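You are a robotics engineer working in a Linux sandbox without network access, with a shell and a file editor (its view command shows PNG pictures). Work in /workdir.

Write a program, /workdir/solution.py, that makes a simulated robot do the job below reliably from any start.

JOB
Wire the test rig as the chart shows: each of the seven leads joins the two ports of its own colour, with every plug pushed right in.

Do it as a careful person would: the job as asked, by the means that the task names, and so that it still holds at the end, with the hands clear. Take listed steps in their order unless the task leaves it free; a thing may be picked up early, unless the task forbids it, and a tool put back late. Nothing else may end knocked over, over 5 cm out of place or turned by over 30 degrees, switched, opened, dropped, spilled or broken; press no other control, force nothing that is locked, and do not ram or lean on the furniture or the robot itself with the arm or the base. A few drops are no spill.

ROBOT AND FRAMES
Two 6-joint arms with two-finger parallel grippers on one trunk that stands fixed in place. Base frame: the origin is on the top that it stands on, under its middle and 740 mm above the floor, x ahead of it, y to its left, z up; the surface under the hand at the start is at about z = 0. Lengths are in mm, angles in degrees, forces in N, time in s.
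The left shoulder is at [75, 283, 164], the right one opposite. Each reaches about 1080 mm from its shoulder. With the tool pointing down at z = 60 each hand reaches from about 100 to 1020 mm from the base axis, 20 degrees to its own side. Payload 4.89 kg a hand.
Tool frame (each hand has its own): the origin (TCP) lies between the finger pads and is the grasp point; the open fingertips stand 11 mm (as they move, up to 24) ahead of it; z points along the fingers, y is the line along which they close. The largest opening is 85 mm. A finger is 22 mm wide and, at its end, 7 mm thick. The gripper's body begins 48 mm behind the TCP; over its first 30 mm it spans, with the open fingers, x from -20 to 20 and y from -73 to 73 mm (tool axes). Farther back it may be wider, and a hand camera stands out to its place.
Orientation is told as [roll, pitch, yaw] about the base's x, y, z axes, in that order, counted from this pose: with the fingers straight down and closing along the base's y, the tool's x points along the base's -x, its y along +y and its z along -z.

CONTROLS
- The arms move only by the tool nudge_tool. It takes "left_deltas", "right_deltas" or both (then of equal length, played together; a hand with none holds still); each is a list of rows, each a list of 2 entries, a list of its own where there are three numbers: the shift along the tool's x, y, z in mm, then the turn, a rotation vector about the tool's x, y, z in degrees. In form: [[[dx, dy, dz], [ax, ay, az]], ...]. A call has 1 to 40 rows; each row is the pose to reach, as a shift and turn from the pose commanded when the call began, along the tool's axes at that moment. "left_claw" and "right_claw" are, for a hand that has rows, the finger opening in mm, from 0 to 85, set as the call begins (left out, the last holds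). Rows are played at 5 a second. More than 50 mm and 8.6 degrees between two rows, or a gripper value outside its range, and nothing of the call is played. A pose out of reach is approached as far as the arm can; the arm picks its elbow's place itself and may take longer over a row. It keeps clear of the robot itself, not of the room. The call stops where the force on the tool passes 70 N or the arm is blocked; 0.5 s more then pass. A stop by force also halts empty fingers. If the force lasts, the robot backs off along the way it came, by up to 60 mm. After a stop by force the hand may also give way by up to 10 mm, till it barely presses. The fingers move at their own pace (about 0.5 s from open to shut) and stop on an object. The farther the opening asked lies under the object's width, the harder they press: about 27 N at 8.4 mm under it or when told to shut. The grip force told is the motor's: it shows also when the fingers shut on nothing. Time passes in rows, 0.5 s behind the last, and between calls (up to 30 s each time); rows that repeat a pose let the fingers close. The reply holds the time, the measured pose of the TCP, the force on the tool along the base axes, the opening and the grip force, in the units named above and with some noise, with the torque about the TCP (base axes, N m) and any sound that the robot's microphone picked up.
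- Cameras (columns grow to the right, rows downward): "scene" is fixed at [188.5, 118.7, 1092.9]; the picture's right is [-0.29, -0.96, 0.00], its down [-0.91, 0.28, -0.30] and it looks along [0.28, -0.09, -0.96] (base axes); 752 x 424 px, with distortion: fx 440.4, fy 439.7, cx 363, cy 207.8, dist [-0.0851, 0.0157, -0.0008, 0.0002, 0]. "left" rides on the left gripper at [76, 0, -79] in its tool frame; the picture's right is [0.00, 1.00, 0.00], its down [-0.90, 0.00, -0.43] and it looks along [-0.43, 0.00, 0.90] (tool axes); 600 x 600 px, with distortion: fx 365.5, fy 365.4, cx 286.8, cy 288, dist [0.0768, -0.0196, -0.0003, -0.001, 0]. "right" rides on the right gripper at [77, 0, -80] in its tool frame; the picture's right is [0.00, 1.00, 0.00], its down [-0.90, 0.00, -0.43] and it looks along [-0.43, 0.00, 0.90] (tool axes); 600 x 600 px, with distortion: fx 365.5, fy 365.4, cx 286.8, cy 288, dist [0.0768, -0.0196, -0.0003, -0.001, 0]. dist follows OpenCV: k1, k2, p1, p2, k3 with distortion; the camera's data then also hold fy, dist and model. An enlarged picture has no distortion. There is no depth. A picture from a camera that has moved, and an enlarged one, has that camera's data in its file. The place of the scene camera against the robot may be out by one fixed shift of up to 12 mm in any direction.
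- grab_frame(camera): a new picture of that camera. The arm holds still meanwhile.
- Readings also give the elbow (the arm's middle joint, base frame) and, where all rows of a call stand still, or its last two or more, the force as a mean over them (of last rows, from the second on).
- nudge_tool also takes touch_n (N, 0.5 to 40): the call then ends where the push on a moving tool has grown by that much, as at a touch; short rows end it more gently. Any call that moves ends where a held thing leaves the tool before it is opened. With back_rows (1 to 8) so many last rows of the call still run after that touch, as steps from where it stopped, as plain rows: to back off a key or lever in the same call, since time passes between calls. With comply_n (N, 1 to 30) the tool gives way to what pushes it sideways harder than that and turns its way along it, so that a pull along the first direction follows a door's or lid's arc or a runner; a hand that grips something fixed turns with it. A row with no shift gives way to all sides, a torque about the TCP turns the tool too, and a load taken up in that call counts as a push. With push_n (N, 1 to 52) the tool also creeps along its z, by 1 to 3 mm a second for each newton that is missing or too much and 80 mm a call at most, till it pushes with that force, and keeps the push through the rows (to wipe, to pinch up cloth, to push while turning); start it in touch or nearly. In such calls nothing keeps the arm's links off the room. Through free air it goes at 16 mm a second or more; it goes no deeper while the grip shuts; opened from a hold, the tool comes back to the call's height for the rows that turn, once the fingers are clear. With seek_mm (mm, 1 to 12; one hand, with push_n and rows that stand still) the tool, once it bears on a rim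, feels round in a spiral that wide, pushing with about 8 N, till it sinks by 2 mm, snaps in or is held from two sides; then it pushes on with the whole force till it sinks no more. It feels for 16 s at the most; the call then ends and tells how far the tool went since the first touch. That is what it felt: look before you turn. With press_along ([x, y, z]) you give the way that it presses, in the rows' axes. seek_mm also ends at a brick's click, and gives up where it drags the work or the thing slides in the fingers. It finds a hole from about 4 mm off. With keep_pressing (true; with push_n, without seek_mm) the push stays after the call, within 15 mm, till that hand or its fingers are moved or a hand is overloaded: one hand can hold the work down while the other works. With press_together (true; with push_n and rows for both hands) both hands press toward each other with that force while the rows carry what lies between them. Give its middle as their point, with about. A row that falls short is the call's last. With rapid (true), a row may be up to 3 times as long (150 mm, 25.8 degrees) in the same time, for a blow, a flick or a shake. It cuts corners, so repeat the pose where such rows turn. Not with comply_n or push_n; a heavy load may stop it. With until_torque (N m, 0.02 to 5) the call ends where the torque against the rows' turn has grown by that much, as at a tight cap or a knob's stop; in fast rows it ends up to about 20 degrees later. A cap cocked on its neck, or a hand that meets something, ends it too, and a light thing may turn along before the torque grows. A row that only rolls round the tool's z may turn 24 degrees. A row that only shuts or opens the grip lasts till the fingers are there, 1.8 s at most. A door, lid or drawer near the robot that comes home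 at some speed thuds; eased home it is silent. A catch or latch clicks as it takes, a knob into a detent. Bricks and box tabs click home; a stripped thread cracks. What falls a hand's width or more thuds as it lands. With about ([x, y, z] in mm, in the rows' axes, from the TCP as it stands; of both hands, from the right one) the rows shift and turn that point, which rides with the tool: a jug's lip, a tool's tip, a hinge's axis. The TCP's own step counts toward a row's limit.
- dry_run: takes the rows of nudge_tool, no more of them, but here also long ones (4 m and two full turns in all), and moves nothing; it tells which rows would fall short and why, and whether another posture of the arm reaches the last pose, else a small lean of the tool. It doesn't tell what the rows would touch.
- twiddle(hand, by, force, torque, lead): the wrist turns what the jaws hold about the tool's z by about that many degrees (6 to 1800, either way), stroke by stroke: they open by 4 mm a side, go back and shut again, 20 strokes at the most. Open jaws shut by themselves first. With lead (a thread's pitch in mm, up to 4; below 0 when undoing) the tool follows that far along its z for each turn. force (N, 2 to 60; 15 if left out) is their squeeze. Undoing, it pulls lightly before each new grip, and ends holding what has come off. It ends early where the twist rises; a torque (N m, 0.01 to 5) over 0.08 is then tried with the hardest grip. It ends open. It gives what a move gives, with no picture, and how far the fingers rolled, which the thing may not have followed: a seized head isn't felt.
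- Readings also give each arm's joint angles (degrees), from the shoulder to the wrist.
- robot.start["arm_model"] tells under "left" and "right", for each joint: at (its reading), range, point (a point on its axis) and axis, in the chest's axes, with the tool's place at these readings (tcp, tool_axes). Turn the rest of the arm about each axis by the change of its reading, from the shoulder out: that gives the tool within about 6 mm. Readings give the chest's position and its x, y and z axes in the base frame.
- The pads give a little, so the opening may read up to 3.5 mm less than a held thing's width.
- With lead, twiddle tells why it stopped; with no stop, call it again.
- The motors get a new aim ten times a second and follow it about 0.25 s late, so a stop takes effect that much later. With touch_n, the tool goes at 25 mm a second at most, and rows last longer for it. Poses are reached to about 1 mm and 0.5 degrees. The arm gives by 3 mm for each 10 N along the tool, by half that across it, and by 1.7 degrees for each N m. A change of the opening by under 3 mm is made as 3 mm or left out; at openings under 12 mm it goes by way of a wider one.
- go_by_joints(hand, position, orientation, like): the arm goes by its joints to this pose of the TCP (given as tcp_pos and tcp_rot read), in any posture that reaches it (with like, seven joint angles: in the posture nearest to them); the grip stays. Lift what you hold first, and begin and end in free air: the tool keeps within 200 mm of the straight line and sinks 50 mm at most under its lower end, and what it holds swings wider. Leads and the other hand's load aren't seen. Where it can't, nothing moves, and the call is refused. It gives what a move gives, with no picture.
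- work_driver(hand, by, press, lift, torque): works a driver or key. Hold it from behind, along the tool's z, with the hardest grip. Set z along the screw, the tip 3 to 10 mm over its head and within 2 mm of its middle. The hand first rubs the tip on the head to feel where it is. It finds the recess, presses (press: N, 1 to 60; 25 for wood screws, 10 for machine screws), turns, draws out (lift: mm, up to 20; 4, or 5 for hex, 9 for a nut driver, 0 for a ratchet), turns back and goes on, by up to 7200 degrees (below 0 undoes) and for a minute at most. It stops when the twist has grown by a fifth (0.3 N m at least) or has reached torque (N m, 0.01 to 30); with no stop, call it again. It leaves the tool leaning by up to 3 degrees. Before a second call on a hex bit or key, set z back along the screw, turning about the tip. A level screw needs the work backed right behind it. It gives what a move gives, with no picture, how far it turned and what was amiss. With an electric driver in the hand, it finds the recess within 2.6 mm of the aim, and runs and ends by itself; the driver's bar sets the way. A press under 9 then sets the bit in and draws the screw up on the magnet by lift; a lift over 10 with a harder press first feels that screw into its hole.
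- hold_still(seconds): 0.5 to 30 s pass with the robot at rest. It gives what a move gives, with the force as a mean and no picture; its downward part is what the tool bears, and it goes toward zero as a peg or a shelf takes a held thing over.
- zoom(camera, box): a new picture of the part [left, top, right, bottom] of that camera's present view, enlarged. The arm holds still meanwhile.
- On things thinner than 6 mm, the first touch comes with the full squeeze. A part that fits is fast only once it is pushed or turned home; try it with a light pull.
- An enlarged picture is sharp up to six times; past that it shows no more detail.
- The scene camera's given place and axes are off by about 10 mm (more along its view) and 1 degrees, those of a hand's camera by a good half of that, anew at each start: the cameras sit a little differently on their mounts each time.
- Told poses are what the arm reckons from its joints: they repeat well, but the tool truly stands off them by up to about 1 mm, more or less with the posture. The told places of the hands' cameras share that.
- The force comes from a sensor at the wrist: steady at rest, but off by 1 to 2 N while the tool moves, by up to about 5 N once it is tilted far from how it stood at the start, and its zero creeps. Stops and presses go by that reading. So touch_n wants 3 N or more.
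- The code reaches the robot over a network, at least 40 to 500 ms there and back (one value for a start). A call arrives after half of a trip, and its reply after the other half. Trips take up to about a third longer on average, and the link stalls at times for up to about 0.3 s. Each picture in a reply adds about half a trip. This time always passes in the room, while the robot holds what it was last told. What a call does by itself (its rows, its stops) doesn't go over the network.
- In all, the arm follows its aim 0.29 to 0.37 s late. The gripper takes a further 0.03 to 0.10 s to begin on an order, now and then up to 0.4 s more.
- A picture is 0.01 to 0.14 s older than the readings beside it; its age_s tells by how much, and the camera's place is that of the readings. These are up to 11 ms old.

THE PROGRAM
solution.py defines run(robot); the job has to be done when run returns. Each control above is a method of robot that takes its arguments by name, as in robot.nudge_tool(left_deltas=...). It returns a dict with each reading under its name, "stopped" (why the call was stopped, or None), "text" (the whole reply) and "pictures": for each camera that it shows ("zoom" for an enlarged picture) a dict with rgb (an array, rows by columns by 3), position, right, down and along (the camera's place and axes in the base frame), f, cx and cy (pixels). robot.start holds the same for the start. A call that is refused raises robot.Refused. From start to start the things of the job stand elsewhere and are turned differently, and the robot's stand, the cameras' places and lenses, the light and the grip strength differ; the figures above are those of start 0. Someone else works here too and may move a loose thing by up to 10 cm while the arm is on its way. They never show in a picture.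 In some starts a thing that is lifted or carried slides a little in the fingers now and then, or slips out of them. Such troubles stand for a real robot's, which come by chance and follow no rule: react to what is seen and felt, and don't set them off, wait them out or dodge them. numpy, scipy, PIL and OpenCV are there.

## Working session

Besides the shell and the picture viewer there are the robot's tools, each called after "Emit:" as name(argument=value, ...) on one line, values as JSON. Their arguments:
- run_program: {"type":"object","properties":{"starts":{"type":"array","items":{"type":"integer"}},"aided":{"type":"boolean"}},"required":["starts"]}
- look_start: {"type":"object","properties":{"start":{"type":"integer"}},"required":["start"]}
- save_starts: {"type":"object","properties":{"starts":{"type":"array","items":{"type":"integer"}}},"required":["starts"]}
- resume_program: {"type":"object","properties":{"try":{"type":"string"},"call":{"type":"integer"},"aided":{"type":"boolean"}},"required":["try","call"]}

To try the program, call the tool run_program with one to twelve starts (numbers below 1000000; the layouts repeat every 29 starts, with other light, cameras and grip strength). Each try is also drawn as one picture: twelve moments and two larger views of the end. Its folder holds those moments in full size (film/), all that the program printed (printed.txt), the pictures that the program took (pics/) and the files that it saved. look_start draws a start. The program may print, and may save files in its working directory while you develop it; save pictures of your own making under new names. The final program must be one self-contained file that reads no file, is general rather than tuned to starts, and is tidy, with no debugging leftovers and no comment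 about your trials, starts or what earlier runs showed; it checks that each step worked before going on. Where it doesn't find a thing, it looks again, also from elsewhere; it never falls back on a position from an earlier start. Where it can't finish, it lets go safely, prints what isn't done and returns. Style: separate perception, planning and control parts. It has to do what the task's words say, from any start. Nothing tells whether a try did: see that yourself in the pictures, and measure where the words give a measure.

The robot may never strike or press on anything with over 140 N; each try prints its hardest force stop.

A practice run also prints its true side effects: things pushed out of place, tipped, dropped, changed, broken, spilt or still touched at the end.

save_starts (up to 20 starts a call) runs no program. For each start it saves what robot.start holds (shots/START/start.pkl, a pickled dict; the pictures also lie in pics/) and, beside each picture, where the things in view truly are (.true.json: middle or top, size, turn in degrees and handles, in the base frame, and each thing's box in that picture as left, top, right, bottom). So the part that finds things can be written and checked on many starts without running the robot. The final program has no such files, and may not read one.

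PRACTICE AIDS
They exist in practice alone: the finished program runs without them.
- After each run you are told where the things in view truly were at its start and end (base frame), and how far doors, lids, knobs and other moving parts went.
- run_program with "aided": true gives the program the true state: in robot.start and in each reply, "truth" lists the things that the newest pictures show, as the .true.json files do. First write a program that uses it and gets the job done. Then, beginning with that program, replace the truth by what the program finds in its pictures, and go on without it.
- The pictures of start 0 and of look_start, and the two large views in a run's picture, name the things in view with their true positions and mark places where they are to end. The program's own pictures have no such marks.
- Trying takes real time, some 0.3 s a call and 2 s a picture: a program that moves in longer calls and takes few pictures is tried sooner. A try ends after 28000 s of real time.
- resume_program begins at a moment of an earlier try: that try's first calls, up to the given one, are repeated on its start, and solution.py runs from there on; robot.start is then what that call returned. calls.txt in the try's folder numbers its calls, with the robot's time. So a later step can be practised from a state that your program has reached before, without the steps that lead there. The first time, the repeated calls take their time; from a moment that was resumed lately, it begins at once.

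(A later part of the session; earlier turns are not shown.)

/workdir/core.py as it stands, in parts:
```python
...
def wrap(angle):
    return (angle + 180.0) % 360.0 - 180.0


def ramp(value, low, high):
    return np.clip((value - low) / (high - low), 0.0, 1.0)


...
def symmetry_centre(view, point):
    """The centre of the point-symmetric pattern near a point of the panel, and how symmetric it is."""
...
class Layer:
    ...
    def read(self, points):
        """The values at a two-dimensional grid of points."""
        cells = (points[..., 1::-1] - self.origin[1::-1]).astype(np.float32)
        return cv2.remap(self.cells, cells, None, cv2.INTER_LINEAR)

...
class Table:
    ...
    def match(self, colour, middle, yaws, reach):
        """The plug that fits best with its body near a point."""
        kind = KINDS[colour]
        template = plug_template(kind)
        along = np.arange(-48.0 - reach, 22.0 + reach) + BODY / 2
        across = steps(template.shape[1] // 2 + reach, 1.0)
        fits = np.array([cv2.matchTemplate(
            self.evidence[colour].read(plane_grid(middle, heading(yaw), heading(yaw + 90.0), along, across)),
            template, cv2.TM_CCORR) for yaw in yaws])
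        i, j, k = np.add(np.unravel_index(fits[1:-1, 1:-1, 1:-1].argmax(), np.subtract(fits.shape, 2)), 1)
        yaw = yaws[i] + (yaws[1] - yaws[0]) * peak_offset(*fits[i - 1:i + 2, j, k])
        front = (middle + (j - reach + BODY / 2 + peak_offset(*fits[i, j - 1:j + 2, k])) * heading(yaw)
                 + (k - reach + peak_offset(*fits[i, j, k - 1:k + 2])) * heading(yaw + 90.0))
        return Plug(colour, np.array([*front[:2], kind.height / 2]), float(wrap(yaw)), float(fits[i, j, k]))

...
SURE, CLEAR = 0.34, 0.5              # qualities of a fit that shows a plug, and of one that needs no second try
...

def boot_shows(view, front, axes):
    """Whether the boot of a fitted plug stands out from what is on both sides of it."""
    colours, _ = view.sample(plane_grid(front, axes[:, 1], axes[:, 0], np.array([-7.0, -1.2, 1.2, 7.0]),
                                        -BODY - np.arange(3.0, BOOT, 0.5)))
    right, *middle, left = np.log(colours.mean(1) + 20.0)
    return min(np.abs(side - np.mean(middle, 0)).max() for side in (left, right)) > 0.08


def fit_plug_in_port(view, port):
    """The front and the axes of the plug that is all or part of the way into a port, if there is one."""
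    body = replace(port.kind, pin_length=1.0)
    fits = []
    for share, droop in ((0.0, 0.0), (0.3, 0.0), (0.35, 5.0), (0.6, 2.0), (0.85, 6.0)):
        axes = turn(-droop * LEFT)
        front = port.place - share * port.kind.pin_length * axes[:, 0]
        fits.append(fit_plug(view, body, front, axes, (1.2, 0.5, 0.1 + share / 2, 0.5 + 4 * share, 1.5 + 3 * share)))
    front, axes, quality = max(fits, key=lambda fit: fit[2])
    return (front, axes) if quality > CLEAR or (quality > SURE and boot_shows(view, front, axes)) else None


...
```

```bash
cd /workdir && cat src/40_room.py src/50_plan.py src/60_control.py
```

```text
# =============================================================================
# Planning: room for the arms
# =============================================================================

def arm_joints(side, place, axes):
    """Where the elbow and the forearm's end are for a pose of the tool, and how far the arm is stretched."""
    outward = OUTWARD[side]
    foot = ARM_FOOT * [1.0, outward, 1.0]
    wrist = place - WRIST[2] * axes[:, 2] - foot
    offset = np.arcsin(min(TOOL_OFFSET / np.hypot(*wrist[:2]), 1.0))
    yaw = np.degrees(np.arctan2(wrist[1], wrist[0]) + outward * offset)
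    ahead, left = heading(yaw), heading(yaw + 90.0)
    link = np.cross(axes[:, 2], left)
    end = wrist - WRIST[1] * link / np.linalg.norm(link) + WRIST[0] * outward * left
    span = np.hypot(end @ ahead, end[2])
    bend = np.arccos(np.clip((UPPER_ARM ** 2 + span ** 2 - FOREARM ** 2) / (2 * UPPER_ARM * span), -1, 1))
    rise = np.arctan2(end[2], end @ ahead) + bend
    elbow = UPPER_ARM * (np.cos(rise) * ahead + np.sin(rise) * UP) + (end @ left) * left
    return foot + elbow, foot + end, span


def finger_outline(opening, sign):
    """Corner points of one finger with its links, in the tool frame."""
    inner = opening / 2 - 0.5
    levels = [(FINGER_HALF + 1, FINGER_THICK + 2, FINGER_TIP + 1), (FINGER_HALF + 4, 24.0, 5.0), (20.0, 45.0, -40.0)]
    return np.array([[a * x, sign * y, z] for x, thick, z in levels for a in (-1, 1) for y in (inner, inner + thick)])


def hand_sections(opening):
    """The hand from the wrist to the fingertips: the tool's z, with the half widths along x and y there."""
    half = opening / 2
    return np.array([(-150.0, 53, 35), (-81.2, 53, 35), (-81.1, 37, 35), (-81.0, 20, 45), (-48.0, 20, 73),
                     (-15.0, 15, half + 32), (5.0, FINGER_HALF, half + 20),
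                     (FINGER_TIP, FINGER_HALF, half + FINGER_THICK)])


def hand_outline(opening):
    """Corner points of the fingers, the gripper's body and its camera, in the tool frame."""
    boxes = [(0.0, *section) for section in hand_sections(opening)] + [(LENS[0], LENS[2] + 10, 25, 25)]
    return np.array([[middle + a * x, b * y, z] for middle, z, x, y in boxes for a in (-1, 1) for b in (-1, 1)])


def camera_on(target, distance, axes):
    """The tool pose that puts the target in the middle of the hand's picture."""
    return target - axes @ (LENS + distance * LENS_AXIS), axes


def pose_over(point, yaw, tilt, tip_z):
    """The tool's pose with its z through the point and the fingertips down to the height tip_z."""
    axes, lean = attitude(tilt, yaw), np.radians(tilt)
    height = tip_z + FINGER_TIP * np.cos(lean) + (FINGER_HALF - 1.0) * abs(np.sin(lean))
    return point - axes[:, 2] * (height - point[2]) / np.cos(lean), axes


def pose_at_port(port, setback, tilt, deeper=0.0):
    """The tool's pose with the fingers round a plug that is right in, that far behind its body's front."""
    return pose_over(port.place - setback * AHEAD, 0.0, tilt, port.place[2] - port.kind.height / 2 - deeper)


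class Room:
    """What one arm has to keep off: the rig, the plugs in it, the wall or the rack at its side, and itself."""

    def __init__(self, side, port_map, filled):
        self.side, self.map, self.filled = side, port_map, filled

    def end(self):
        """The y of the outermost port."""
        return max((port.place[1] for port in self.map.ports), key=lambda y: y * OUTWARD[self.side])

    def clears_itself(self, place, axes):
        return arm_joints(self.side, place, axes)[2] > LEAST_SPAN

    def clears_side(self, place, axes):
        elbow, wrist, _ = arm_joints(self.side, place, axes)
        limit = self.end() * OUTWARD[self.side] + SIDE_ROOM
        if self.side == "left" and elbow[1] + 68.0 > limit:
            return False
        return wrist[1] * OUTWARD[self.side] + 75.0 < limit

    def clears_rig(self, place, axes, opening, margin=3.5):
        x, y, z = (place + hand_outline(opening) @ axes.T).T
        right_end = self.end() - RIG_LENGTH * (self.side == "left")
        heights = np.take(RIG_HEIGHTS, np.searchsorted(RIG_STEPS, y - right_end))
        return not np.any((x > self.map.face_x - margin) & (z < heights))

    def clears_plugs(self, place, axes, opening):
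        sections = hand_sections(opening).T
        for port in self.filled:
            if abs(port.place[1] - place[1]) < 90.0:
                half = port.kind.width / 2
                points = port.place + [(-back, side * min(half, 41.0 - back), up) for back in (8, 18, 28, 38)
                                       for side in (-1, 0, 1) for up in (-4, 4)]
                x, y, z = ((points - place) @ axes).T
                if np.any((np.abs(x) < np.interp(z, *sections[:2]) + 2.0) & (z < FINGER_TIP + 2.0)
                          & (np.abs(y) < np.interp(z, *sections[::2]) + 2.0)):
                    return False
        return True

    def allows(self, place, axes, opening):
        """Whether the hand can work at that pose."""
        return (self.clears_rig(place, axes, opening) and self.clears_itself(place, axes)
                and self.clears_side(place, axes) and self.clears_plugs(place, axes, opening))

    def allows_push(self, port, place, axes, margin=4.5):
        """Whether the hand can bring a plug to the port and push it in, up to that pose."""
        return (self.clears_rig(place, axes, port.kind.width + 8.0, margin) and self.clears_side(place, axes)
                and self.clears_itself(place - (port.kind.pin_length + 6.0) * AHEAD, axes))

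    def stances(self, port, deeper=0.0):
        """The setbacks and tilts with which a plug can be pushed into the port, each after its cost."""
        return sorted((abs(tilt - 12) / 4 + abs(setback - 20) / 2, setback, tilt)
                      for setback in (16.0, 19.0, 22.0, 25.0, 28.0) for tilt in (0, 4, 8, 12, 15, 18, 21)
                      if self.allows_push(port, *pose_at_port(port, setback, tilt, deeper)))

    def raised(self, place, axes):
        """The pose, raised as far as the elbow needs."""
        while not self.clears_itself(place, axes):
            place = place + 4.0 * UP
        return place, axes

    def nearest_fit(self, place, axes):
        """A pose to look from, shifted toward the home lane and raised as far as the arm needs."""
        place = np.array(place, float)
        lane = HOME_LANE * OUTWARD[self.side] + WRIST[2] * axes[1, 2]
        for y in np.linspace(place[1], lane, 20):
            place[1] = y
            if self.clears_side(place, axes):
                break
        return self.raised(place, axes)


# =============================================================================
# Planning: what to take next, how, and where to bring it
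# =============================================================================

@dataclass
class Hold:
    """A way to take hold of something that lies on the table."""
    point: np.ndarray               # on the thing's axis, midway between the pads
    yaw: float
    tilt: float
    opening: float
    cost: float = 0.0
    entry: np.ndarray = field(default_factory=lambda: np.zeros(3))      # to where nothing hangs in the way

    def pose(self, lift=0.0, offset=0.0):
        """The tool's pose with the fingertips that far above the table."""
        place, axes = pose_over(self.point, self.yaw, self.tilt, 0.0)
        return place + lift * UP + offset, axes


@dataclass
class Step:
    """Take a plug, and either put it into a port or lay it down where it is easier to take."""
    plug: Plug
    hold: Hold
    cost: float
    port: Port = None
    goal: Hold = None


class Planner:
    """Plans for one loose plug. Costs are in square millimetres of things in the way, or as much in trouble."""

    def __init__(self, room, table, plug, port, failures):
        self.room, self.table, self.plug, self.port = room, table, plug, port
        self.stances = room.stances(port)
        self.near = table.surroundings(plug)
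        self.failures = [step for step in failures if step.plug.colour == plug.colour]

    def footing(self, point, yaw, width):
        """The opening with which the fingers meet the least on the table, and its cost."""
        options = []
        for gap in (5.0, 3.5, 2.0):
            across = np.arange(width / 2 + 2.0, width / 2 + gap + FINGER_THICK + 0.5)
            area = self.near.lying.total(point, yaw, steps(FINGER_HALF, 1.0), np.r_[-across, across])[0]
            options.append((area + 5.0 - gap, width + 2 * gap))
        cost, opening = min(options)
        tried = sum(np.linalg.norm(step.hold.point - point) < 5.0 for step in self.failures)
        return opening, cost + 15.0 * tried

    def entries(self, point, yaw):
        """Offsets at which shut fingers can come down, and the plug can go up, past the hanging cords."""
        plug, hanging = self.plug, self.near.hanging
        offsets = plane_grid(np.zeros(3), heading(yaw), heading(yaw + 90.0), steps(36, 6.0), steps(36, 4.0))
        tip = plug.at(plug.kind.pin_length)
        offsets = offsets[offsets[..., 0] < max(self.room.map.face_x - 30.0 - tip[0], 0.1)]
        costs = (0.15 * np.linalg.norm(offsets, axis=1)
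                 + 0.30 * hanging.total(point + offsets, yaw, steps(12, 1.0), steps(7, 1.0))
                 + 0.03 * hanging.total(point + offsets, yaw, steps(15, 1.0), steps(13, 1.0))
                 + 0.05 * hanging.total(plug.front + offsets, plug.yaw, np.arange(-BODY, plug.kind.pin_length),
                                        steps(plug.kind.width / 2, 1.0)))
        return [(costs[index], offsets[index]) for index in np.argsort(costs)[:40]]

    def workable(self, holds):
        """The holds that the arm has room for, each with its way in, the cheapest first."""
        entries, found = {}, []
        for hold in sorted(holds, key=lambda hold: hold.cost):
            if len(found) == 4:
                break
            if not all(self.room.allows(*hold.pose(lift), hold.opening) for lift in (0.0, SLIDE)):
                continue
            spot = (*hold.point, hold.yaw)
            if spot not in entries:
                entries[spot] = self.entries(hold.point, hold.yaw)
            for cost, entry in entries[spot]:
                if all(self.room.allows(*hold.pose(LOW, entry * share), hold.opening) for share in (1.0, 0.5)):
                    found.append(replace(hold, cost=hold.cost + cost, entry=entry))
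                    break
        return sorted(found, key=lambda hold: hold.cost)

    def insertion(self):
        """The best way to put the plug into its port, if there is one."""
        plug, holds = self.plug, []
        for extra, setback, tilt in self.stances:
            opening, cost = self.footing(plug.at(-setback), plug.yaw, plug.kind.width)
            holds.append(Hold(plug.at(-setback), plug.yaw, tilt, opening, cost + extra))
        tried = sum(np.linalg.norm(step.plug.middle - plug.middle) < 30.0 for step in self.failures if step.port)
        return next((Step(plug, hold, hold.cost + 12.0 * tried, self.port) for hold in self.workable(holds)), None)

    def shift(self):
        """The best way to bring the plug to a better place, by its body or by its cord, if there is one."""
        plug = self.plug
        spots = [(plug.at(-setback), plug.yaw, plug.kind.width, abs(setback - 16) / 4) for setback in range(4, 33, 4)]
        spots += [(point, yaw, CORD + 3.0, 12.0 + index)
                  for index, (point, yaw) in enumerate(self.table.trace_cord(plug, 160.0)[2::2])]
        holds = []
        for point, yaw, width, extra in spots:
            opening, cost = self.footing(point, yaw, width)
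            holds += [Hold(point, wrap(yaw + half_turn), tilt, opening, cost + extra + abs(tilt) / 5)
                      for half_turn in (0.0, 180.0) if abs(wrap(yaw + half_turn)) < 110.0
                      for tilt in (20, 10, 0, -10, -20, -30)]
        return min(filter(None, map(self.shift_with, self.workable(holds))), key=lambda step: step.cost, default=None)

    def shift_with(self, hold):
        """The step that brings the plug to the freest place that this hold can bring it to."""
        plug = self.plug
        offsets = plane_grid(np.zeros(3), AHEAD, LEFT, steps(120, 10.0), steps(80, 10.0)).reshape(-1, 3)
        lengths = np.linalg.norm(offsets, axis=1)
        lead = np.linalg.norm(hold.point - plug.middle)
        if lead > BODY:             # held by its cord, the plug trails behind the hand
            pulls = (lengths > 45.0) & (lengths < 85.0) & (offsets @ (hold.point - plug.middle) > 0.3 * lengths * lead)
            offsets, lengths, swing = offsets[pulls], lengths[pulls], 0.0
            middles = hold.point + offsets * (1.0 - lead / lengths[:, None])
            yaws = np.degrees(np.arctan2(-offsets[:, 1], -offsets[:, 0]))
        else:
            offsets, lengths = offsets[lengths > 25.0], lengths[lengths > 25.0]
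            swing = float(np.clip(-plug.yaw, -30.0, 30.0))
            middles, yaws = plug.middle + offsets, np.full(len(offsets), plug.yaw + swing)
        crowding = (self.near.foreign.blurred(14.0).read(middles[None])[0]
                    + 0.3 * self.near.lying.blurred(14.0).read(middles[None])[0])
        costs = 60.0 * crowding + 0.03 * lengths + np.abs(yaws) / 30.0
        tilt = max(min((tilt for _, setback, tilt in self.stances if setback < 26.0), default=0), 10)
        for index in np.argsort(costs):
            goal = replace(hold, point=hold.point + offsets[index], yaw=hold.yaw + swing)
            later = Hold(middles[index] - 18.0 * AHEAD, yaws[index], tilt, plug.kind.width + 10.0)
            if (middles[index, 0] < self.room.map.face_x - 60.0 and self.room.allows(*later.pose(), later.opening)
                    and self.room.allows(*goal.pose(), goal.opening)):
                return Step(plug, hold, 20.0 + hold.cost + costs[index], goal=goal)
        return None


def harm(step, loose):
    """How much the cord that will hang from the step's port gets in the way of the other loose plugs."""
    return sum(6.0 * np.exp(-((plug.middle[1] - step.port.place[1]) / 22.0) ** 2)
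               for plug in loose if plug is not step.plug)


def next_step(rooms, table, loose, free, failures):
    """The step to take now. A plug that can't go in from where it lies is moved before it gets hemmed in."""
    options = []
    for colour, ports in free.items():
        plugs = sorted((plug for plug in loose if plug.colour == colour), key=lambda plug: -plug.middle[1])
        if len(plugs) < len(ports):
            ports = sorted(ports, key=lambda port: sum(abs(port.place[1] - plug.middle[1]) for plug in plugs))
        for plug, port in zip(plugs, ports):
            planner = Planner(rooms[colour], table, plug, port, failures)
            step = planner.insertion()
            if step:
                options.append((step.cost + harm(step, loose), step))
            shift = planner.shift() if not step or step.cost > 20.0 else None
            if shift:
                options.append((shift.cost if step else shift.cost - 35.0, shift))
    return min(options, key=lambda option: option[0], default=(None, None))[1]


# =============================================================================
# Control: the hands
# =============================================================================

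class Setback(Exception):
    """A step didn't work; the job goes on from a new look."""


class Mirage(Setback):
    """From close by there is no plug where the view from above showed one."""


class Hand:
    """One arm with its gripper and camera. It keeps track of the pose that was last commanded."""

    def __init__(self, robot, side, filled):
        self.robot, self.side = robot, side
        self.reply = robot.start
        self.aim, self.aim_axes = self.pose()
        self.map = PortMap()
        self.room = Room(side, self.map, filled)
        self.sounds = []

    def pose(self):
        return np.array(self.reply[self.side + "_tcp_pos"], float), from_rpy(self.reply[self.side + "_tcp_rot"])

    @property
    def force(self):
        return np.array(self.reply[self.side + "_contact_force"], float)

    @property
    def opening(self):
        return float(self.reply[self.side + "_gripper_width"])

    def path(self, poses, step):
        """Poses no more than a step apart, from the present aim through the given ones."""
        path = [(self.aim, self.aim_axes)]
        for place, axes in poses:
            start, start_axes = path[-1]
            shift, swing = np.asarray(place, float) - start, turn_between(start_axes, axes)
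            count = max(int(np.ceil(max(np.linalg.norm(shift) / step, np.linalg.norm(swing) / 8.0) - 0.01)), 1)
            path += [(start + shift * k / count, start_axes @ turn(swing * k / count)) for k in range(1, count + 1)]
        return path[1:]

    def rows(self, path):
        return [[(self.aim_axes.T @ (place - self.aim)).tolist(), turn_between(self.aim_axes, axes).tolist()]
                for place, axes in path]

    def route(self, goal):
        """Poses that lead to the goal without brushing the rig, by a detour in front of it if need be."""
        for stand_off in (0.0, 60.0, 90.0, 120.0):
            poses = [([min(place[0], self.map.face_x - stand_off), *place[1:]], axes)
                     for place, axes in ((self.aim, self.aim_axes), goal) if stand_off] + [goal]
            if all(self.room.clears_rig(place, axes, self.opening) for place, axes in self.path(poses, 15.0)[2:-2]):
                break
        return [self.room.raised(*pose) for pose in self.path(poses, 40.0)]

    def reaches(self, *poses):
        text = self.robot.dry_run(**{self.side + "_deltas": self.rows(poses)})["text"]
        return "fall short" not in text

    def move(self, *poses, step=40.0, opening=None, touch=None):
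        """Go through the poses, or hold still. Tells whether the last pose was reached."""
        path = self.path(poses or [(self.aim, self.aim_axes)], step)
        options = {} if touch is None else {"touch_n": touch}
        if opening is not None:
            options[self.side + "_claw"] = min(float(opening), 85.0)
        for first in range(0, len(path), 40):
            part = path[first:first + 40]
            reply = self.robot.nudge_tool(**{self.side + "_deltas": self.rows(part)}, **options)
            if not self.take_in(reply, part):
                return False
        return True

    def must_move(self, *poses, **options):
        if not self.move(*poses, **options):
            raise Setback(self.reply["stopped"] or "the pose is out of reach")

    def set_fingers(self, opening):
        """Open or shut the fingers where they are, without pushing on anything."""
        place = self.pose()[0] if np.linalg.norm(self.force) > 4.0 else self.aim
        self.move(*[(place, self.aim_axes)] * 2, opening=opening)

    def seek(self, force, width):
        """Feel round for a hole ahead, and press into it."""
        reply = self.robot.nudge_tool(**{self.side + "_deltas": [[[0, 0, 0], [0, 0, 0]]] * 3}, push_n=force,
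                                      seek_mm=width, press_along=(self.aim_axes.T @ AHEAD).tolist())
        self.take_in(reply, [self.pose()])
        self.aim, self.aim_axes = self.pose()

    def take_in(self, reply, path):
        """Bring the aim up to date after a call that played the path."""
        self.reply = reply
        self.sounds += [str(reply["heard"])] if "heard" in reply else []
        place, axes = self.pose()
        if reply["stopped"] and "row's line" in reply["stopped"]:
            fine = self.path(path, 0.1)
            self.aim, self.aim_axes = min(fine, key=lambda pose: np.linalg.norm(pose[0] - place))
            return False
        if reply["stopped"] or self.side + " hand out of reach" in reply["text"]:
            self.aim, self.aim_axes = place, axes
            return False
        self.aim, self.aim_axes = path[-1]
        if np.linalg.norm(self.force) < 5.0:
            share = 1.0 if np.linalg.norm(place - self.aim) > 2.0 else 0.2
            self.aim = self.aim + share * (place - self.aim)
            self.aim_axes = self.aim_axes @ turn(share * turn_between(self.aim_axes, axes))
        return True

    def view_of(self, picture):
        place, axes = self.pose()
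        fingers = [place + finger_outline(self.opening, sign) @ axes.T for sign in (-1, 1)]
        return View(picture, self.map.mount, fingers)

    def look(self):
        return self.view_of(self.robot.grab_frame(camera=self.side)["pictures"][self.side])

    def look_closely(self, point, radius):
        """An enlarged picture of what lies within the radius of a point."""
        picture = self.robot.start["pictures"][self.side]
        place, axes = self.pose()
        start_place = np.array(self.robot.start[self.side + "_tcp_pos"], float)
        start_axes = from_rpy(self.robot.start[self.side + "_tcp_rot"])
        as_at_start = start_place + start_axes @ axes.T @ (point - place)
        view = View(picture, self.map.mount)
        size = view.rgb.shape[0]
        half = np.clip(radius * view.focal[0] / np.linalg.norm(as_at_start - view.place), size / 12, size / 2)
        middle = np.clip(view.project(as_at_start), half, size - half)
        box = [int(v) for v in (*(middle - half), *(middle + half))]
        return self.view_of(self.robot.zoom(camera=self.side, box=box)["pictures"]["zoom"])


def move_together(goals):
    """Move several hands at once, each through its own poses, with open fingers."""
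    paths = {hand: hand.path(poses, 40.0) for hand, poses in goals.items()}
    length = max(len(path) for path in paths.values())
    options = {}
    for hand, path in paths.items():
        options[hand.side + "_deltas"] = hand.rows(path + path[-1:] * (length - len(path)))
        options[hand.side + "_claw"] = 85.0
    reply = next(iter(goals)).robot.nudge_tool(**options)
    return all([hand.take_in(reply, path) for hand, path in paths.items()])
```

```bash
cd /workdir && cat src/65_handle.py src/70_ports.py src/80_work.py src/90_run.py; cat build.py dev.py rec.py
```

```text
# =============================================================================
# Control: handling a plug
# =============================================================================

@dataclass
class Grasp:
    """How a plug sits in the hand: its front and its axes in the tool frame."""
    kind: Kind
    front: np.ndarray
    axes: np.ndarray

    @classmethod
    def of(cls, hand, kind, front, axes):
        place, tool_axes = hand.pose()
        return cls(kind, tool_axes.T @ (front - place), tool_axes.T @ axes)

    def plug_pose(self, hand):
        place, axes = hand.pose()
        return place + axes @ self.front, axes @ self.axes

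    def tool_pose(self, front):
        """The tool's pose that puts the plug's front there, pointing at the rig."""
        return front - self.axes.T @ self.front, self.axes.T

    def depth(self, hand, port):
        """How far the pin's tip is into the port, unless the plug has slid."""
        return self.plug_pose(hand)[0][0] + self.kind.pin_length - port.place[0]


def reach_in(hand, hold):
    """Come down shut where nothing hangs, go across, and open, which pushes hanging cords aside."""
    hand.must_move(*hand.route(hold.pose(HIGH, hold.entry)), opening=0.0)
    hand.must_move(hold.pose(SLIDE, hold.entry), hold.pose(SLIDE), step=8.0, touch=7.0)
    hand.set_fingers(hold.opening)


def grip(hand, hold, leeway, lift=0.0):
    """Feel down to the table, or to what lies that far above it, and shut the fingers."""
    hand.must_move(hold.pose(SLIDE - 4.0), step=8.0, touch=8.0)
    hand.move(hold.pose(lift - 3.0), step=2.0, touch=4.5)
    if hand.pose()[0][2] - hold.pose(lift)[0][2] > leeway:
        raise Setback("a finger landed on something")
    hand.move((hand.aim + 0.8 * UP, hand.aim_axes))
    hand.set_fingers(0.0)
    if hand.opening < CORD / 2:
        raise Setback("the fingers shut on nothing")


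def take(hand, plug, hold):
    """Grip a plug by its body, and see how it sits in the fingers."""
    kind, table_z = plug.kind, hand.map.table_z()
    reach_in(hand, hold)
    front, axes, quality = find_lying_plug(hand.look_closely(plug.middle, 36.0), plug, table_z)
    if quality < SURE:
        raise Mirage("no plug lies there")
    point = front - np.linalg.norm(hold.point - plug.front) * axes[:, 0] - table_z * UP
    hold = replace(hold, point=point, yaw=np.degrees(np.arctan2(axes[1, 0], axes[0, 0])))
    square = replace(hold, tilt=hold.tilt + np.degrees(np.arcsin(axes[2, 0])))
    grip(hand, square if hand.room.allows(*square.pose(), hold.opening) else hold, leeway=2.2,
         lift=max(point[2] - kind.height / 2 - 1.0, 0.0))
    if abs(hand.opening - kind.width) > 1.5:
        raise Setback("the fingers hold something else than the plug's body")
    place, tool_axes = hand.pose()
    front = front - tool_axes[:, 1] * (tool_axes[:, 1] @ (front - place))
    view = hand.look_closely(front - 10.0 * axes[:, 0], 27.0)
    fit = fit_lying_plug(view, kind.held, front, axes, (1.5, 0.6, 0.05, 2.0, 0.8), table_z)
    if fit[2] < CLEAR:
        fit = max(fit, fit_plug(view, kind.held, front, axes, (3.0, 0.6, 2.0, 6.0, 0.8)), key=lambda fit: fit[2])
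    if fit[2] < SURE:
        raise Setback("the plug isn't between the fingers")
    return Grasp.of(hand, kind, *fit[:2])


def lift_out(hand, hold):
    """Bring what the hand holds out from under the hanging cords, and up."""
    place, axes = hand.aim, hand.aim_axes
    hand.must_move(*[(place + offset, axes) for offset in (LOW * UP, LOW * UP + hold.entry, HIGH * UP + hold.entry)],
                   step=8.0, touch=7.0)


def lay_down(hand, hold, offset=0.0):
    """Lower what the hand holds until it is on the table, and let go."""
    hand.move(hold.pose(1.5, offset), step=6.0, touch=5.0)
    let_go(hand)


def let_go(hand):
    """Open the fingers a little and rise out of the cords."""
    hand.set_fingers(max(hand.opening + 8.0, 14.0))
    rise = max(HIGH + FINGER_TIP + 30.0 - hand.aim[2], 10.0)
    hand.move((hand.aim + rise * UP - 6.0 * AHEAD, hand.aim_axes), step=15.0, touch=10.0)


def line_up(hand, grasp, port):
    """Hold the plug on the port's axis, with its pin's tip a little way off."""
    if not hand.room.allows_push(port, *grasp.tool_pose(port.place), margin=2.0):
        raise Setback("held like this, the plug leaves the hand no room at the port")
    front = port.place - (grasp.kind.pin_length + 7.0) * AHEAD
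    hand.must_move(grasp.tool_pose(front), step=8.0, touch=8.0)
    for _ in range(3):
        error = (grasp.plug_pose(hand)[0] - front) * (LEFT + UP)
        if np.abs(error).max() < 0.4:
            break
        hand.move((hand.aim - error, hand.aim_axes))


def look_again(hand, grasp):
    """The grasp as it is now; a plug may slide in the fingers on its way."""
    kind, (front, axes) = grasp.kind.held, grasp.plug_pose(hand)
    view = hand.look_closely(front - 10.0 * axes[:, 0], 30.0)
    unmoved = fit_plug(view, kind, front, axes, (0.3, 0.3, 0.05, 0.5, 0.5))
    moved = fit_plug(view, kind, front, axes, (3.0, 0.4, 1.2, 5.0, 0.8))
    if unmoved[2] > max(moved[2] - 0.06, SURE):
        return grasp
    if moved[2] < CLEAR - 0.05:
        raise Setback("the plug has slipped")
    return Grasp.of(hand, grasp.kind, *moved[:2])


def start_in(hand, grasp, port):
    """Put the pin into the port's mouth."""
    for attempt in range(2):
        hand.move((hand.aim + (6.5 - grasp.depth(hand, port)) * AHEAD, hand.aim_axes), step=1.5, touch=15.0)
        if grasp.depth(hand, port) > 2.8:
            return
        if attempt == 0:
            hand.seek(force=10.0, width=4.0)
    raise Setback("the pin doesn't find the hole")


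def push_home(hand, grasp, port):
    """Push harder and harder until the plug snaps in. The arm gives way, so more travel is more force."""
    home = np.array([grasp.tool_pose(port.place)[0][0], *hand.aim[1:]])
    for beyond in (3.5, 6.0, 8.5, 11.0, 13.5, 16.0):
        if "snap" in hand.sounds or grasp.depth(hand, port) > grasp.kind.pin_length + 2.5 or hand.force[0] < -42.0:
            break
        hand.move((home + beyond * AHEAD, hand.aim_axes), step=1.5, touch=24.0)
    snapped = "snap" in hand.sounds
    let_go(hand)
    return snapped


def waiting_pose(grasp, port):
    return grasp.tool_pose(port.place - (grasp.kind.pin_length + 32.0) * AHEAD + 22.0 * UP)


def bring_to_port(hand, grasp, port):
    """Carry a plug to its port, and start it in."""
    hand.must_move(*hand.route(waiting_pose(grasp, port)), step=10.0, touch=8.0)
    line_up(hand, grasp, port)
    seen = look_again(hand, grasp)
    if seen is not grasp:
        line_up(hand, seen, port)
    hand.sounds.clear()
    start_in(hand, seen, port)
    return seen


def put_back(hand, grasp, step):
    """Draw a plug away from the rig and lay it down where it came from."""
    place, axes = hand.aim, hand.aim_axes
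    waiting = waiting_pose(grasp, step.port)[0]
    back, out = np.minimum(place, [waiting[0], np.inf, np.inf]), np.maximum(place[2], waiting[2])
    hand.move(hand.room.raised(place + (back - place) / 2, axes), hand.room.raised(np.array([*back[:2], out]), axes),
              step=8.0, touch=25.0)
    hand.move(*hand.route(step.hold.pose(HIGH, step.hold.entry)), step=10.0, touch=8.0)
    lay_down(hand, step.hold, step.hold.entry)


def plug_in(hand, step):
    """Take a plug and put it into its port. Tells whether it was heard to snap home."""
    grasp = take(hand, step.plug, step.hold)
    lift_out(hand, step.hold)
    try:
        grasp = bring_to_port(hand, grasp, step.port)
    except Setback:
        if hand.opening > CORD / 2:
            put_back(hand, grasp, step)
        raise
    return push_home(hand, grasp, step.port)


def shift_plug(hand, step):
    """Carry a plug to a better place, or drag it there by its cord."""
    hold, goal = step.hold, step.goal
    reach_in(hand, hold)
    grip(hand, hold, leeway=7.0)
    if hand.opening > CORD + 3.0:
        lift_out(hand, hold)
        hand.move(*hand.route(goal.pose(HIGH)), step=10.0, touch=7.0)
    else:
        hand.move(hold.pose(LOW / 2), goal.pose(LOW / 2), step=8.0, touch=6.0)
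    lay_down(hand, goal, (hand.aim - goal.pose()[0]) * (AHEAD + LEFT))


def look_at_port(hand, port):
    """The front and the axes of the plug in a port, or None if the port is empty."""
    place, axes = pose_at_port(port, 24.0, 17)
    hand.must_move(*hand.route((place + 24.0 * UP, axes)), opening=port.kind.width + 18.0)
    return fit_plug_in_port(hand.look_closely(port.place - 18.0 * AHEAD, 32.0), port)


def push_again(hand, port, front, axes):
    """Grip a plug that is part of the way in, deeply, and push. Tells whether it was heard to snap home."""
    stances = hand.room.stances(port, DEEPER)
    if not stances:
        raise Setback("the hand has no room at the port")
    _, setback, tilt = stances[0]
    place, tool_axes = pose_at_port(port, setback, tilt, DEEPER)
    place = place + (front - setback * axes[:, 0]) - (port.place - setback * AHEAD)
    hand.must_move((place + 25.0 * UP, tool_axes), opening=port.kind.width + 9.0)
    hand.must_move((place, tool_axes), step=5.0, touch=6.0)
    grasp = Grasp.of(hand, port.kind, front, axes)
    hand.set_fingers(0.0)
    if abs(hand.opening - port.kind.width) > 1.5:
        raise Setback("the fingers don't hold the plug in the port")
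    hand.sounds.clear()
    hand.move(grasp.tool_pose(np.array([front[0], *port.place[1:]])), step=2.0, touch=10.0)
    return push_home(hand, grasp, port)


# =============================================================================
# The job
# =============================================================================

def first_look(hands):
    """Look ahead from the home lanes until both cameras have seen ports."""
    lanes = {hand: HOME_LANE * OUTWARD[hand.side] for hand in hands}
    move_together({hand: [([hand.aim[0] - 40.0, lanes[hand], hand.aim[2]], attitude())] for hand in hands})
    for x, z, tilt in ((350.0, 230.0, 15), (420.0, 220.0, 25), (290.0, 220.0, 0), (500.0, 220.0, 30)):
        move_together({hand: [([x, lanes[hand], z], attitude(tilt))] for hand in hands})
        for hand in hands:
            hand.map.add(hand.look())
        if all(len(hand.map.ports) > 1 for hand in hands):
            return True
    return False


def calibrate(hands):
    """Look at the ports from many sides, which fixes both their places and the cameras' mounts."""
    stances = ((10, 0, 0, 280), (25, 0, 20, 250), (30, 25, 0, 250), (40, 0, 0, 230), (30, -25, 0, 250),
               (25, 0, -20, 250))
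    for tilt, yaw, roll, distance in stances:
        goals = {}
        for hand in hands:
            outward = OUTWARD[hand.side]
            target = np.array([hand.map.face_x, hand.room.end() - 150.0 * outward, PORT_HEIGHT])
            pose = camera_on(target, distance, attitude(tilt, yaw * outward, roll * outward))
            goals[hand] = [hand.room.nearest_fit(*pose)]
        move_together(goals)
        for hand in hands:
            hand.map.add(hand.look())


def rest_pose(hand):
    return hand.room.nearest_fit([hand.map.face_x - 80.0, hand.room.end(), 220.0], attitude())


def sweep_ports(hand, distance):
    """Pass along the rig from its end inward, then back with a close look at each of the hand's ports."""
    def look_from(y, height, tilt):
        hand.move(hand.room.nearest_fit([hand.map.face_x - distance, y, height], attitude(tilt)))
        hand.map.add(hand.look())

    colours, outward = SERVES[hand.side], OUTWARD[hand.side]
    for y in hand.room.end() - outward * np.arange(0.0, 600.0, 85.0):
        look_from(y, 140.0, 20)
        if not hand.map.lacks(colours, sightings=3):
            break
    for y in sorted((p.place[1] for c in colours for p in hand.map.of_colour(c)), key=lambda y: y * outward):
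        look_from(y, 80.0, 12)
    hand.move(*hand.route(rest_pose(hand)))


def find_ports(hands):
    """Map the ports for both hands. Tells whether each hand knows all of its own."""
    if not first_look(hands):
        return False
    calibrate(hands)
    move_together({hand: [rest_pose(hand)] for hand in hands})
    for hand in hands:
        for distance in (55.0, 80.0, 65.0):
            sweep_ports(hand, distance)
            if not hand.map.lacks(SERVES[hand.side], sightings=3):
                break
    return not any(hand.map.lacks(SERVES[hand.side], sightings=2) for hand in hands)


def survey(hands, stance):
    """Pictures of the table from above. Each stance looks from other places."""
    left, right = hands
    back, aside, height = ((28, 0, 225), (90, 45, 250), (40, -50, 190), (150, -20, 290))[stance % 4]
    views = []
    for insets in ((0.0, 330.0), (165.0, 165.0), (330.0, 0.0)):
        move_together({hand: hand.route(hand.room.nearest_fit(
            [hand.map.face_x - back, hand.room.end() - (inset + aside) * OUTWARD[hand.side], height], attitude(-25)))
            for hand, inset in zip(hands, insets)})
        views += [hand.look() for hand in hands]
    face = left.map.face_x
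    return Table(views, (face - 340.0, right.room.end() - 190.0), (face, left.room.end() + 190.0), left.room.filled)


class Job:
    """Keeps track of which ports are wired, and works until all of them are seen to be."""

    def __init__(self, hands, filled):
        self.hands = hands
        self.hand_for = {colour: hand for hand in hands for colour in SERVES[hand.side]}
        self.ports = [port for colour, hand in self.hand_for.items() for port in hand.map.of_colour(colour)]
        self.filled = filled        # ports with a plug in them
        self.home = set()           # those whose plug is right in
        self.unsure = set()         # those that need a look
        self.failures, self.mirages = [], []
        self.looks = 0              # since the last plug went in, those that led to nothing

    def make_way(self, hand):
        for other in self.hands:
            if other is not hand and abs(other.aim[1] - other.room.end()) > 70.0:
                other.move(*other.route(rest_pose(other)))

    def check(self, port):
        """Look at a port, and push its plug home if it is only part of the way in."""
        hand = self.hand_for[port.colour]
        self.make_way(hand)
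        for attempt in range(4):
            plug = look_at_port(hand, port)
            (self.filled.add if plug else self.filled.discard)(port)
            right_in = plug and port.place[0] - plug[0][0] < (1.8 if port in self.home else 0.9)
            (self.home.add if right_in else self.home.discard)(port)
            if right_in or not plug or attempt == 3:
                break
            if push_again(hand, port, *plug):
                self.home.add(port)

    def loose_plugs(self, table, free):
        """For each colour, the clearest plugs on the table, as many as it has free ports."""
        loose = []
        for colour, ports in free.items():
            plugs = table.plugs(colour)
            for plug in plugs:
                plug.score -= 0.12 * sum(np.linalg.norm(plug.middle - other.middle) < 8.0 for other in self.mirages)
            plugs.sort(key=lambda plug: -plug.score)
            loose += [plug for plug in plugs[:len(ports)] if plug.score > max(0.54 - 0.04 * self.looks, 0.3)]
        return loose

    def plan(self, table):
        free = {}
        for port in self.ports:
            if port not in self.filled:
                free.setdefault(port.colour, []).append(port)
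        rooms = {colour: hand.room for colour, hand in self.hand_for.items()}
        return next_step(rooms, table, self.loose_plugs(table, free), free, self.failures)

    def perform(self, step):
        hand = self.hand_for[step.plug.colour]
        self.make_way(hand)
        if not hand.reaches(step.hold.pose()):
            raise Setback("the plug is out of reach")
        if step.goal:
            shift_plug(hand, step)
            self.failures.append(step)
            return
        (self.home if plug_in(hand, step) else self.unsure).add(step.port)
        self.filled.add(step.port)
        self.looks = 0

    def attempt(self, action, subject):
        """Do something; if it doesn't work, get the hands free again."""
        try:
            action(subject)
        except Setback as setback:
            print("setback:", setback)
            if isinstance(subject, Step):
                self.learn(subject, setback)
            for hand in self.hands:
                if hand.aim[2] < HIGH + FINGER_TIP + 25.0:
                    let_go(hand)

    def learn(self, step, setback):
        self.failures.append(step)
        if isinstance(setback, Mirage):
            self.mirages.append(step.plug)
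            self.looks += 1
        if step.port and np.linalg.norm(self.hand_for[step.plug.colour].aim - step.port.place) < 60.0:
            self.unsure.add(step.port)

    def check_ports(self, ports):
        for port in sorted(ports, key=lambda port: port.place[1]):
            self.attempt(self.check, port)
        self.unsure.clear()

    def work(self):
        for _ in range(70):
            self.check_ports(self.unsure)
            if len(self.filled) == len(self.ports):
                self.check_ports(self.ports)
                if len(self.filled) == len(self.ports):
                    return
            step = self.plan(survey(self.hands, self.looks))
            if step:
                self.attempt(self.perform, step)
                continue
            self.looks += 1
            if self.looks > 12:
                return
            if self.looks % 4 == 2:
                self.unsure.update(port for port in self.ports if port not in self.home)

    def undone(self):
        return [colour for colour in KINDS if sum(port.colour == colour for port in self.home) < 2]


def run(robot):
    filled = set()
    hands = [Hand(robot, side, filled) for side in SERVES]
    if not find_ports(hands):
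        print("Not done: no lead is plugged in, as the ports weren't all found.")
        return
    job = Job(hands, filled)
    try:
        job.work()
    except robot.Refused as refusal:
        print("refused:", refusal)
        for hand in hands:
            let_go(hand)
    move_together({hand: hand.route(rest_pose(hand)) for hand in hands})
    print("Not done: the leads " + ", ".join(job.undone()) if job.undone() else "All seven leads are plugged in.")
import sys,glob
dev=sys.argv[1:] 
src=''.join(open(f).read() for f in sorted(glob.glob('src/*.py')))
open('core.py','w').write(src)
if dev:
    src+='\n'+open('rec.py').read()
    for d in dev:
        if d!='rec': src+='\n'+open(d).read()
    src+='\n_run=run\ndef run(robot):\n    _run(Rec(robot))\n'
open('solution.py','w').write(src)
import pickle as _pk2, time as _tm
np.set_printoptions(precision=1,suppress=True,linewidth=220)
_out=open('notes.txt','w'); _N=[0]; _H=[]
def _say(*a): print('%4d'%_N[0],*a,file=_out,flush=True)
_put0=Rec._put
def _put(s,n,kw,r): _N[0]+=n!='start'; _put0(s,n,kw,r)
Rec._put=_put
def _ang(a): return np.array([np.degrees(np.arcsin(a[2,0])),np.degrees(np.arctan2(a[1,0],a[0,0]))])
def _wrap(name,after,owner=None):
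    f=getattr(owner,name) if owner else globals()[name]
    def g(*a,**k):
        try: r=f(*a,**k)
        except Setback as e: _say(' !',name,str(e)[:90]); raise
        after(r,*a); return r
    if owner: setattr(owner,name,g)
    else: globals()[name]=g
def _cal(r,hands):
    _H[:]=hands
    _pk2.dump({h.side:(h.map.mount,[(p.colour,p.place,len(p.sightings)) for p in h.map.ports]) for h in hands},open('cal.pkl','wb'))
    _say('cal',[(h.side,round(h.map.error,2),round(h.map.table_z(),2),h.map.lacks(SERVES[h.side],3)) for h in hands])
_wrap('find_ports',_cal)
def _plan(s,job,table):
    _pk2.dump((_N[0],[job.ports.index(p) for p in job.filled]),open('state.pkl','ab'))
    if not s: return _say('no step')
    h=s.hold; _say('STEP t%.0f'%_H[0].reply['time_s'],s.plug.colour,s.plug.front[:2],'yaw %.0f sc %.2f'%(s.plug.yaw,s.plug.score),('-> %.0f'%s.port.place[1]) if s.port else ('SHIFT',s.goal.point-h.point),'tilt',h.tilt,'open %.0f cost %.1f sb %.0f'%(h.opening,s.cost,np.linalg.norm(h.point-s.plug.front)),'entry',h.entry[:2])
_wrap('plan',_plan,Job)
_wrap('find_lying_plug',lambda r,v,p,*_:_say('  find',turn(p.yaw*UP).T@(r[0]-p.front),_ang(r[1])-[0,p.yaw],'q%.2f'%r[2]))
_wrap('fit_lying_plug',lambda r,v,k,f,a,*_:k.dent and _say('  fit',a.T@(r[0]-f),_ang(r[1])-[0,_ang(a)[1]],'q%.2f'%r[2]))
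_wrap('grip',lambda r,h,hold,*_:_say('  grip z %.1f w %.1f tilt %.0f'%(h.pose()[0][2]-hold.pose()[0][2],h.opening,hold.tilt),h.reply[h.side+'_finger_force']))
_fits=[]
_wrap('fit_plug',lambda r,v,k,f,a,s:_fits.append((a.T@(r[0]-f),_ang(r[1])-_ang(a),round(r[2],2))))
_wrap('look_again',lambda r,h,g:_say('  again',_fits[-2][2],*_fits[-1],'SLID' if r is not g else ''))
_wrap('start_in',lambda r,h,g,p:_say('  start %.1f'%g.depth(h,p),h.force))
_wrap('seek',lambda r,h:_say('  SEEK',h.force,h.reply['stopped']),Hand)
_mv=Hand.move; _tr=[]
def _move(s,*p,**k):
    r=_mv(s,*p,**k); _tr.append(round(-s.force[0])); return r
Hand.move=_move
_ph=push_home
def push_home(h,g,p):
    _tr.clear(); r=_ph(h,g,p); _say('  push',_tr[:-2],'over %.1f'%(g.depth(h,p)+6-g.kind.pin_length),h.sounds,'' if r else 'NOSNAP'); return r
_wrap('fit_plug_in_port',lambda r,v,p:_say('  port',p.colour,'%.0f'%p.place[1],*((r[0]-p.place,_ang(r[1])) if r else ['EMPTY']),'q%.2f'%max(f[2] for f in _fits[-5:])))
for _n in('plug_in','shift_plug','push_again','look_at_port'): _wrap(_n,lambda *a:None)
import pickle as _pk, cv2 as _cv
class Rec:
    """dev only: logs every reply"""
    def __init__(s,robot,name='log.pkl'):
        s._r=robot; s.start=robot.start; s.Refused=robot.Refused; s._f=open(name,'wb'); s._put('start',{},robot.start)
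    def _put(s,n,kw,r):
        q=dict(r); q['pictures']={c:{**p,'rgb':_cv.imencode('.png',p['rgb'])[1].tobytes()} for c,p in r.get('pictures',{}).items()}
        _pk.dump((n,kw,q),s._f); s._f.flush()
    def __getattr__(s,n):
        f=getattr(s._r,n)
        def g(**kw):
            r=f(**kw); s._put(n,kw,r); return r
        return g
def load_log(path):
    import numpy as np
    out=[]
    with open(path,'rb') as f:
        while True:
            try: n,kw,r=_pk.load(f)
            except EOFError: break
            for p in r['pictures'].values(): p['rgb']=_cv.imdecode(np.frombuffer(p['rgb'],np.uint8),1)
            out.append((n,kw,r))
    return out
```

```bash
cd /workdir && python3 - <<'E'
import re
p='src/35_fit.py'; s=open(p).read()
a=s.index('def boot_shows'); b=s.index('def fit_plug_in_port')
s=s[:a]+s[b:]
s=s.replace("""    return (front, axes) if quality > CLEAR or (quality > SURE and boot_shows(view, front, axes)) else None
""","""    hole_shows = symmetry_centre(view, port.place)[1] > 0.8
    return (front, axes) if quality > (CLEAR if hole_shows else SURE) else None
""")
open(p,'w').write(s)
p='src/30_table.py'; s=open(p).read()
s=s.replace('''        """The plug that fits best with its body near a point."""''','''        """The plug that fits best with its body near a point. In doubt, it points toward the rig."""''')
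s=s.replace('''            template, cv2.TM_CCORR) for yaw in yaws])
''','''            template, cv2.TM_CCORR) - 0.06 * ramp(abs(wrap(yaw)), 90.0, 150.0) for yaw in yaws])
''')
open(p,'w').write(s)
E
cat t11.py; cat stops.py; cat calls.py; cat tops.py; python3 build.py rec dev.py; python3 -m pyflakes core.py 2>/dev/null | head
```

```text
import sys,pickle,time
from core import *
from rec import load_log
from mont import mont
np.set_printoptions(precision=1,suppress=True,linewidth=200)
COL={'purple':(200,60,160),'black':(0,0,0),'yellow':(0,220,240),'white':(255,255,255),'red':(0,0,230),'blue':(230,80,0),'green':(0,170,0)}
class FakeRobot:
    def __init__(s,start): s.start=start
def setup(d):
    L=load_log(d+'/log.pkl'); cal=pickle.load(open(d+'/cal.pkl','rb')); filled=set()
    hands=[Hand(FakeRobot(L[0][2]),s,filled) for s in SERVES]
    for h in hands:
        h.map.mount=cal[h.side][0]; h.map.ports=[Port(c,p,[0]*n) for c,p,n in cal[h.side][1]]; h.map.face_x=float(np.median([p.place[0] for p in h.map.ports]))
    return L,hands,Job(hands,filled)
def table_at(L,hands,upto,n=6):
    views=[]
    for i in [i for i in range(min(upto+1,len(L))) if L[i][0]=='grab_frame'][-n:]:
        h=[h for h in hands if h.side==L[i][1]['camera']][0]
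        h.reply=[L[j][2] for j in range(i) if L[j][0]=='nudge_tool'][-1]; views.append(h.view_of(L[i][2]['pictures'][h.side]))
    face=hands[0].map.face_x
    return Table(views,(face-340.,hands[1].room.end()-190.),(face,hands[0].room.end()+190.),hands[0].room.filled),views
def photo(views,hands,k=0.7,y0=None,half=540):
    face=hands[0].map.face_x; mid=hands[0].room.end()-385 if y0 is None else y0
    g=plane_grid([face+25,mid+half,4],-AHEAD,-LEFT,np.arange(0,300,k),np.arange(0,2*half,k))
    out=np.zeros(g.shape,np.uint8); best=np.full(g.shape[:2],1e9)
    for v in views:
        im,ins=v.sample(g); o=np.abs(g[...,1]-v.place[1]); b=ins&(o<best); best[b]=o[b]; out[b]=im[b]
    return np.ascontiguousarray(out[...,::-1]),g,lambda p:(int((mid+half-p[1])/k),int((face+25-p[0])/k))
def rect(im,P,c,yaw,a,b,col):
    cv2.polylines(im,[np.array([P(c+x*heading(yaw)+y*heading(yaw+90)) for x,y in((a[0],b[0]),(a[0],b[1]),(a[1],b[1]),(a[1],b[0]))])],True,col,1)
def draw_step(im,P,s):
    h=s.hold
    for sg in(-1,1): rect(im,P,h.point,h.yaw,(-11,11),(sg*h.opening/2,sg*(h.opening/2+7)),(255,255,0))
    rect(im,P,h.point+h.entry,h.yaw,(-11,11),(-7,7),(255,0,255))
    if s.goal: cv2.arrowedLine(im,P(h.point),P(s.goal.point),(0,128,255),1)
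if __name__=='__main__':
    d=sys.argv[1]; L,hands,job=setup(d); n=int(sys.argv[3]) if len(sys.argv)>3 else 6
    t=time.time(); T,views=table_at(L,hands,int(sys.argv[2]),n); print('table %.1fs'%(time.time()-t))
    im,g,P=photo(views,hands); ims=[im]
    for c in KINDS:
        pl=T.plugs(c); print(c,['%.2f'%p.score for p in pl])
        for p in pl[:2]:
            if p.score<0.45: continue
            t=time.time(); pn=Planner(job.hand_for[c].room,T,p,[]); s=pn.insertion(job.hand_for[c].map.of_colour(c)[0]); t1=time.time()-t; sh=pn.shift()
            print('  ',p.front,'%.0f'%p.yaw,s and (round(s.cost,1),s.hold.tilt,s.hold.entry),sh and (round(sh.cost,1),sh.hold.tilt,sh.goal.point-sh.hold.point),'%.1f %.1f'%(t1,time.time()-t))
            if s: draw_step(im,P,s)
            if sh and (not s or s.cost>10): draw_step(im,P,sh)
    N=T.surroundings(Plug('red',np.array([hands[0].map.face_x-100,hands[0].room.end()-385,900.]),0),560) if 0 else T.surroundings(Plug('red',np.array([50,hands[0].room.end()-385,5.]),0),560)
    ims.append((np.dstack([N.hanging.read(g),N.lying.read(g),N.lying.read(g)*0])*255).astype(np.uint8))
    mont(ims,1,'v/a.png')
import sys
from rec import load_log
import numpy as np
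for d in sys.argv[1:]:
    L=load_log(d+'/log.pkl')
    for i,(n,kw,r) in enumerate(L):
        s=r.get('stopped') or ''
        if (s and 'as much as was asked' not in s and 'sank' not in s) or 'out of reach' in r.get('text',''):
            side='left' if 'left hand' in (s or r['text']) else 'right'
            print(d[5:],i,(s or 'OUT OF REACH '+str([v for k,v in r.items() if 'reach' in k]))[:130],r[side+'_tcp_pos'],r[side+'_tcp_rot'],r[side+'_gripper_width'],[k for k in kw if 'deltas' not in k])
import sys
from rec import load_log
import numpy as np
np.set_printoptions(precision=2,suppress=True,linewidth=200)
L=load_log(sys.argv[1]+'/log.pkl')
for rng in sys.argv[2:]:
    a,b=map(int,rng.split('-'))
    for i in range(a,b+1):
        n,kw,r=L[i]
        if n!='nudge_tool': print(i,n,kw if n!='dry_run' else ''); continue
        for side in ('left','right'):
            if side+'_deltas' in kw:
                print(i,'t%.1f'%r['time_s'],side[0],len(kw[side+'_deltas']),r[side+'_tcp_pos'],r[side+'_tcp_rot'],'F',r[side+'_contact_force'],'M',r[side+'_moment'],'w',r[side+'_gripper_width'],{k:v for k,v in kw.items() if 'deltas' not in k},r.get('heard',''),(r['stopped'] or '')[11:60])
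from t12 import *
d=sys.argv[1]; y0=float(sys.argv[2]); L,hands,job=setup(d); ims=[]
for i in map(int,sys.argv[3:]):
    if L[i][0]=='zoom':
        h,v=zoom_at(L,hands,i); im=cv2.resize((255*(v.rgb[...,::-1]/255.)**0.7).astype(np.uint8),(500,500))
    else:
        views=[]
        for j in [j for j in range(i+1) if L[j][0]=='grab_frame'][-6:]:
            h=[h for h in hands if h.side==L[j][1]['camera']][0]
            h.reply=[L[k][2] for k in range(j) if L[k][0]=='nudge_tool'][-1]; views.append(h.view_of(L[j][2]['pictures'][h.side]))
        im=photo(views,hands,0.6,y0,150)[0]
    cv2.putText(im,str(i),(5,490),0,0.7,(0,255,255),2); ims.append(im)
mont(ims,4,'v/a.png')
```

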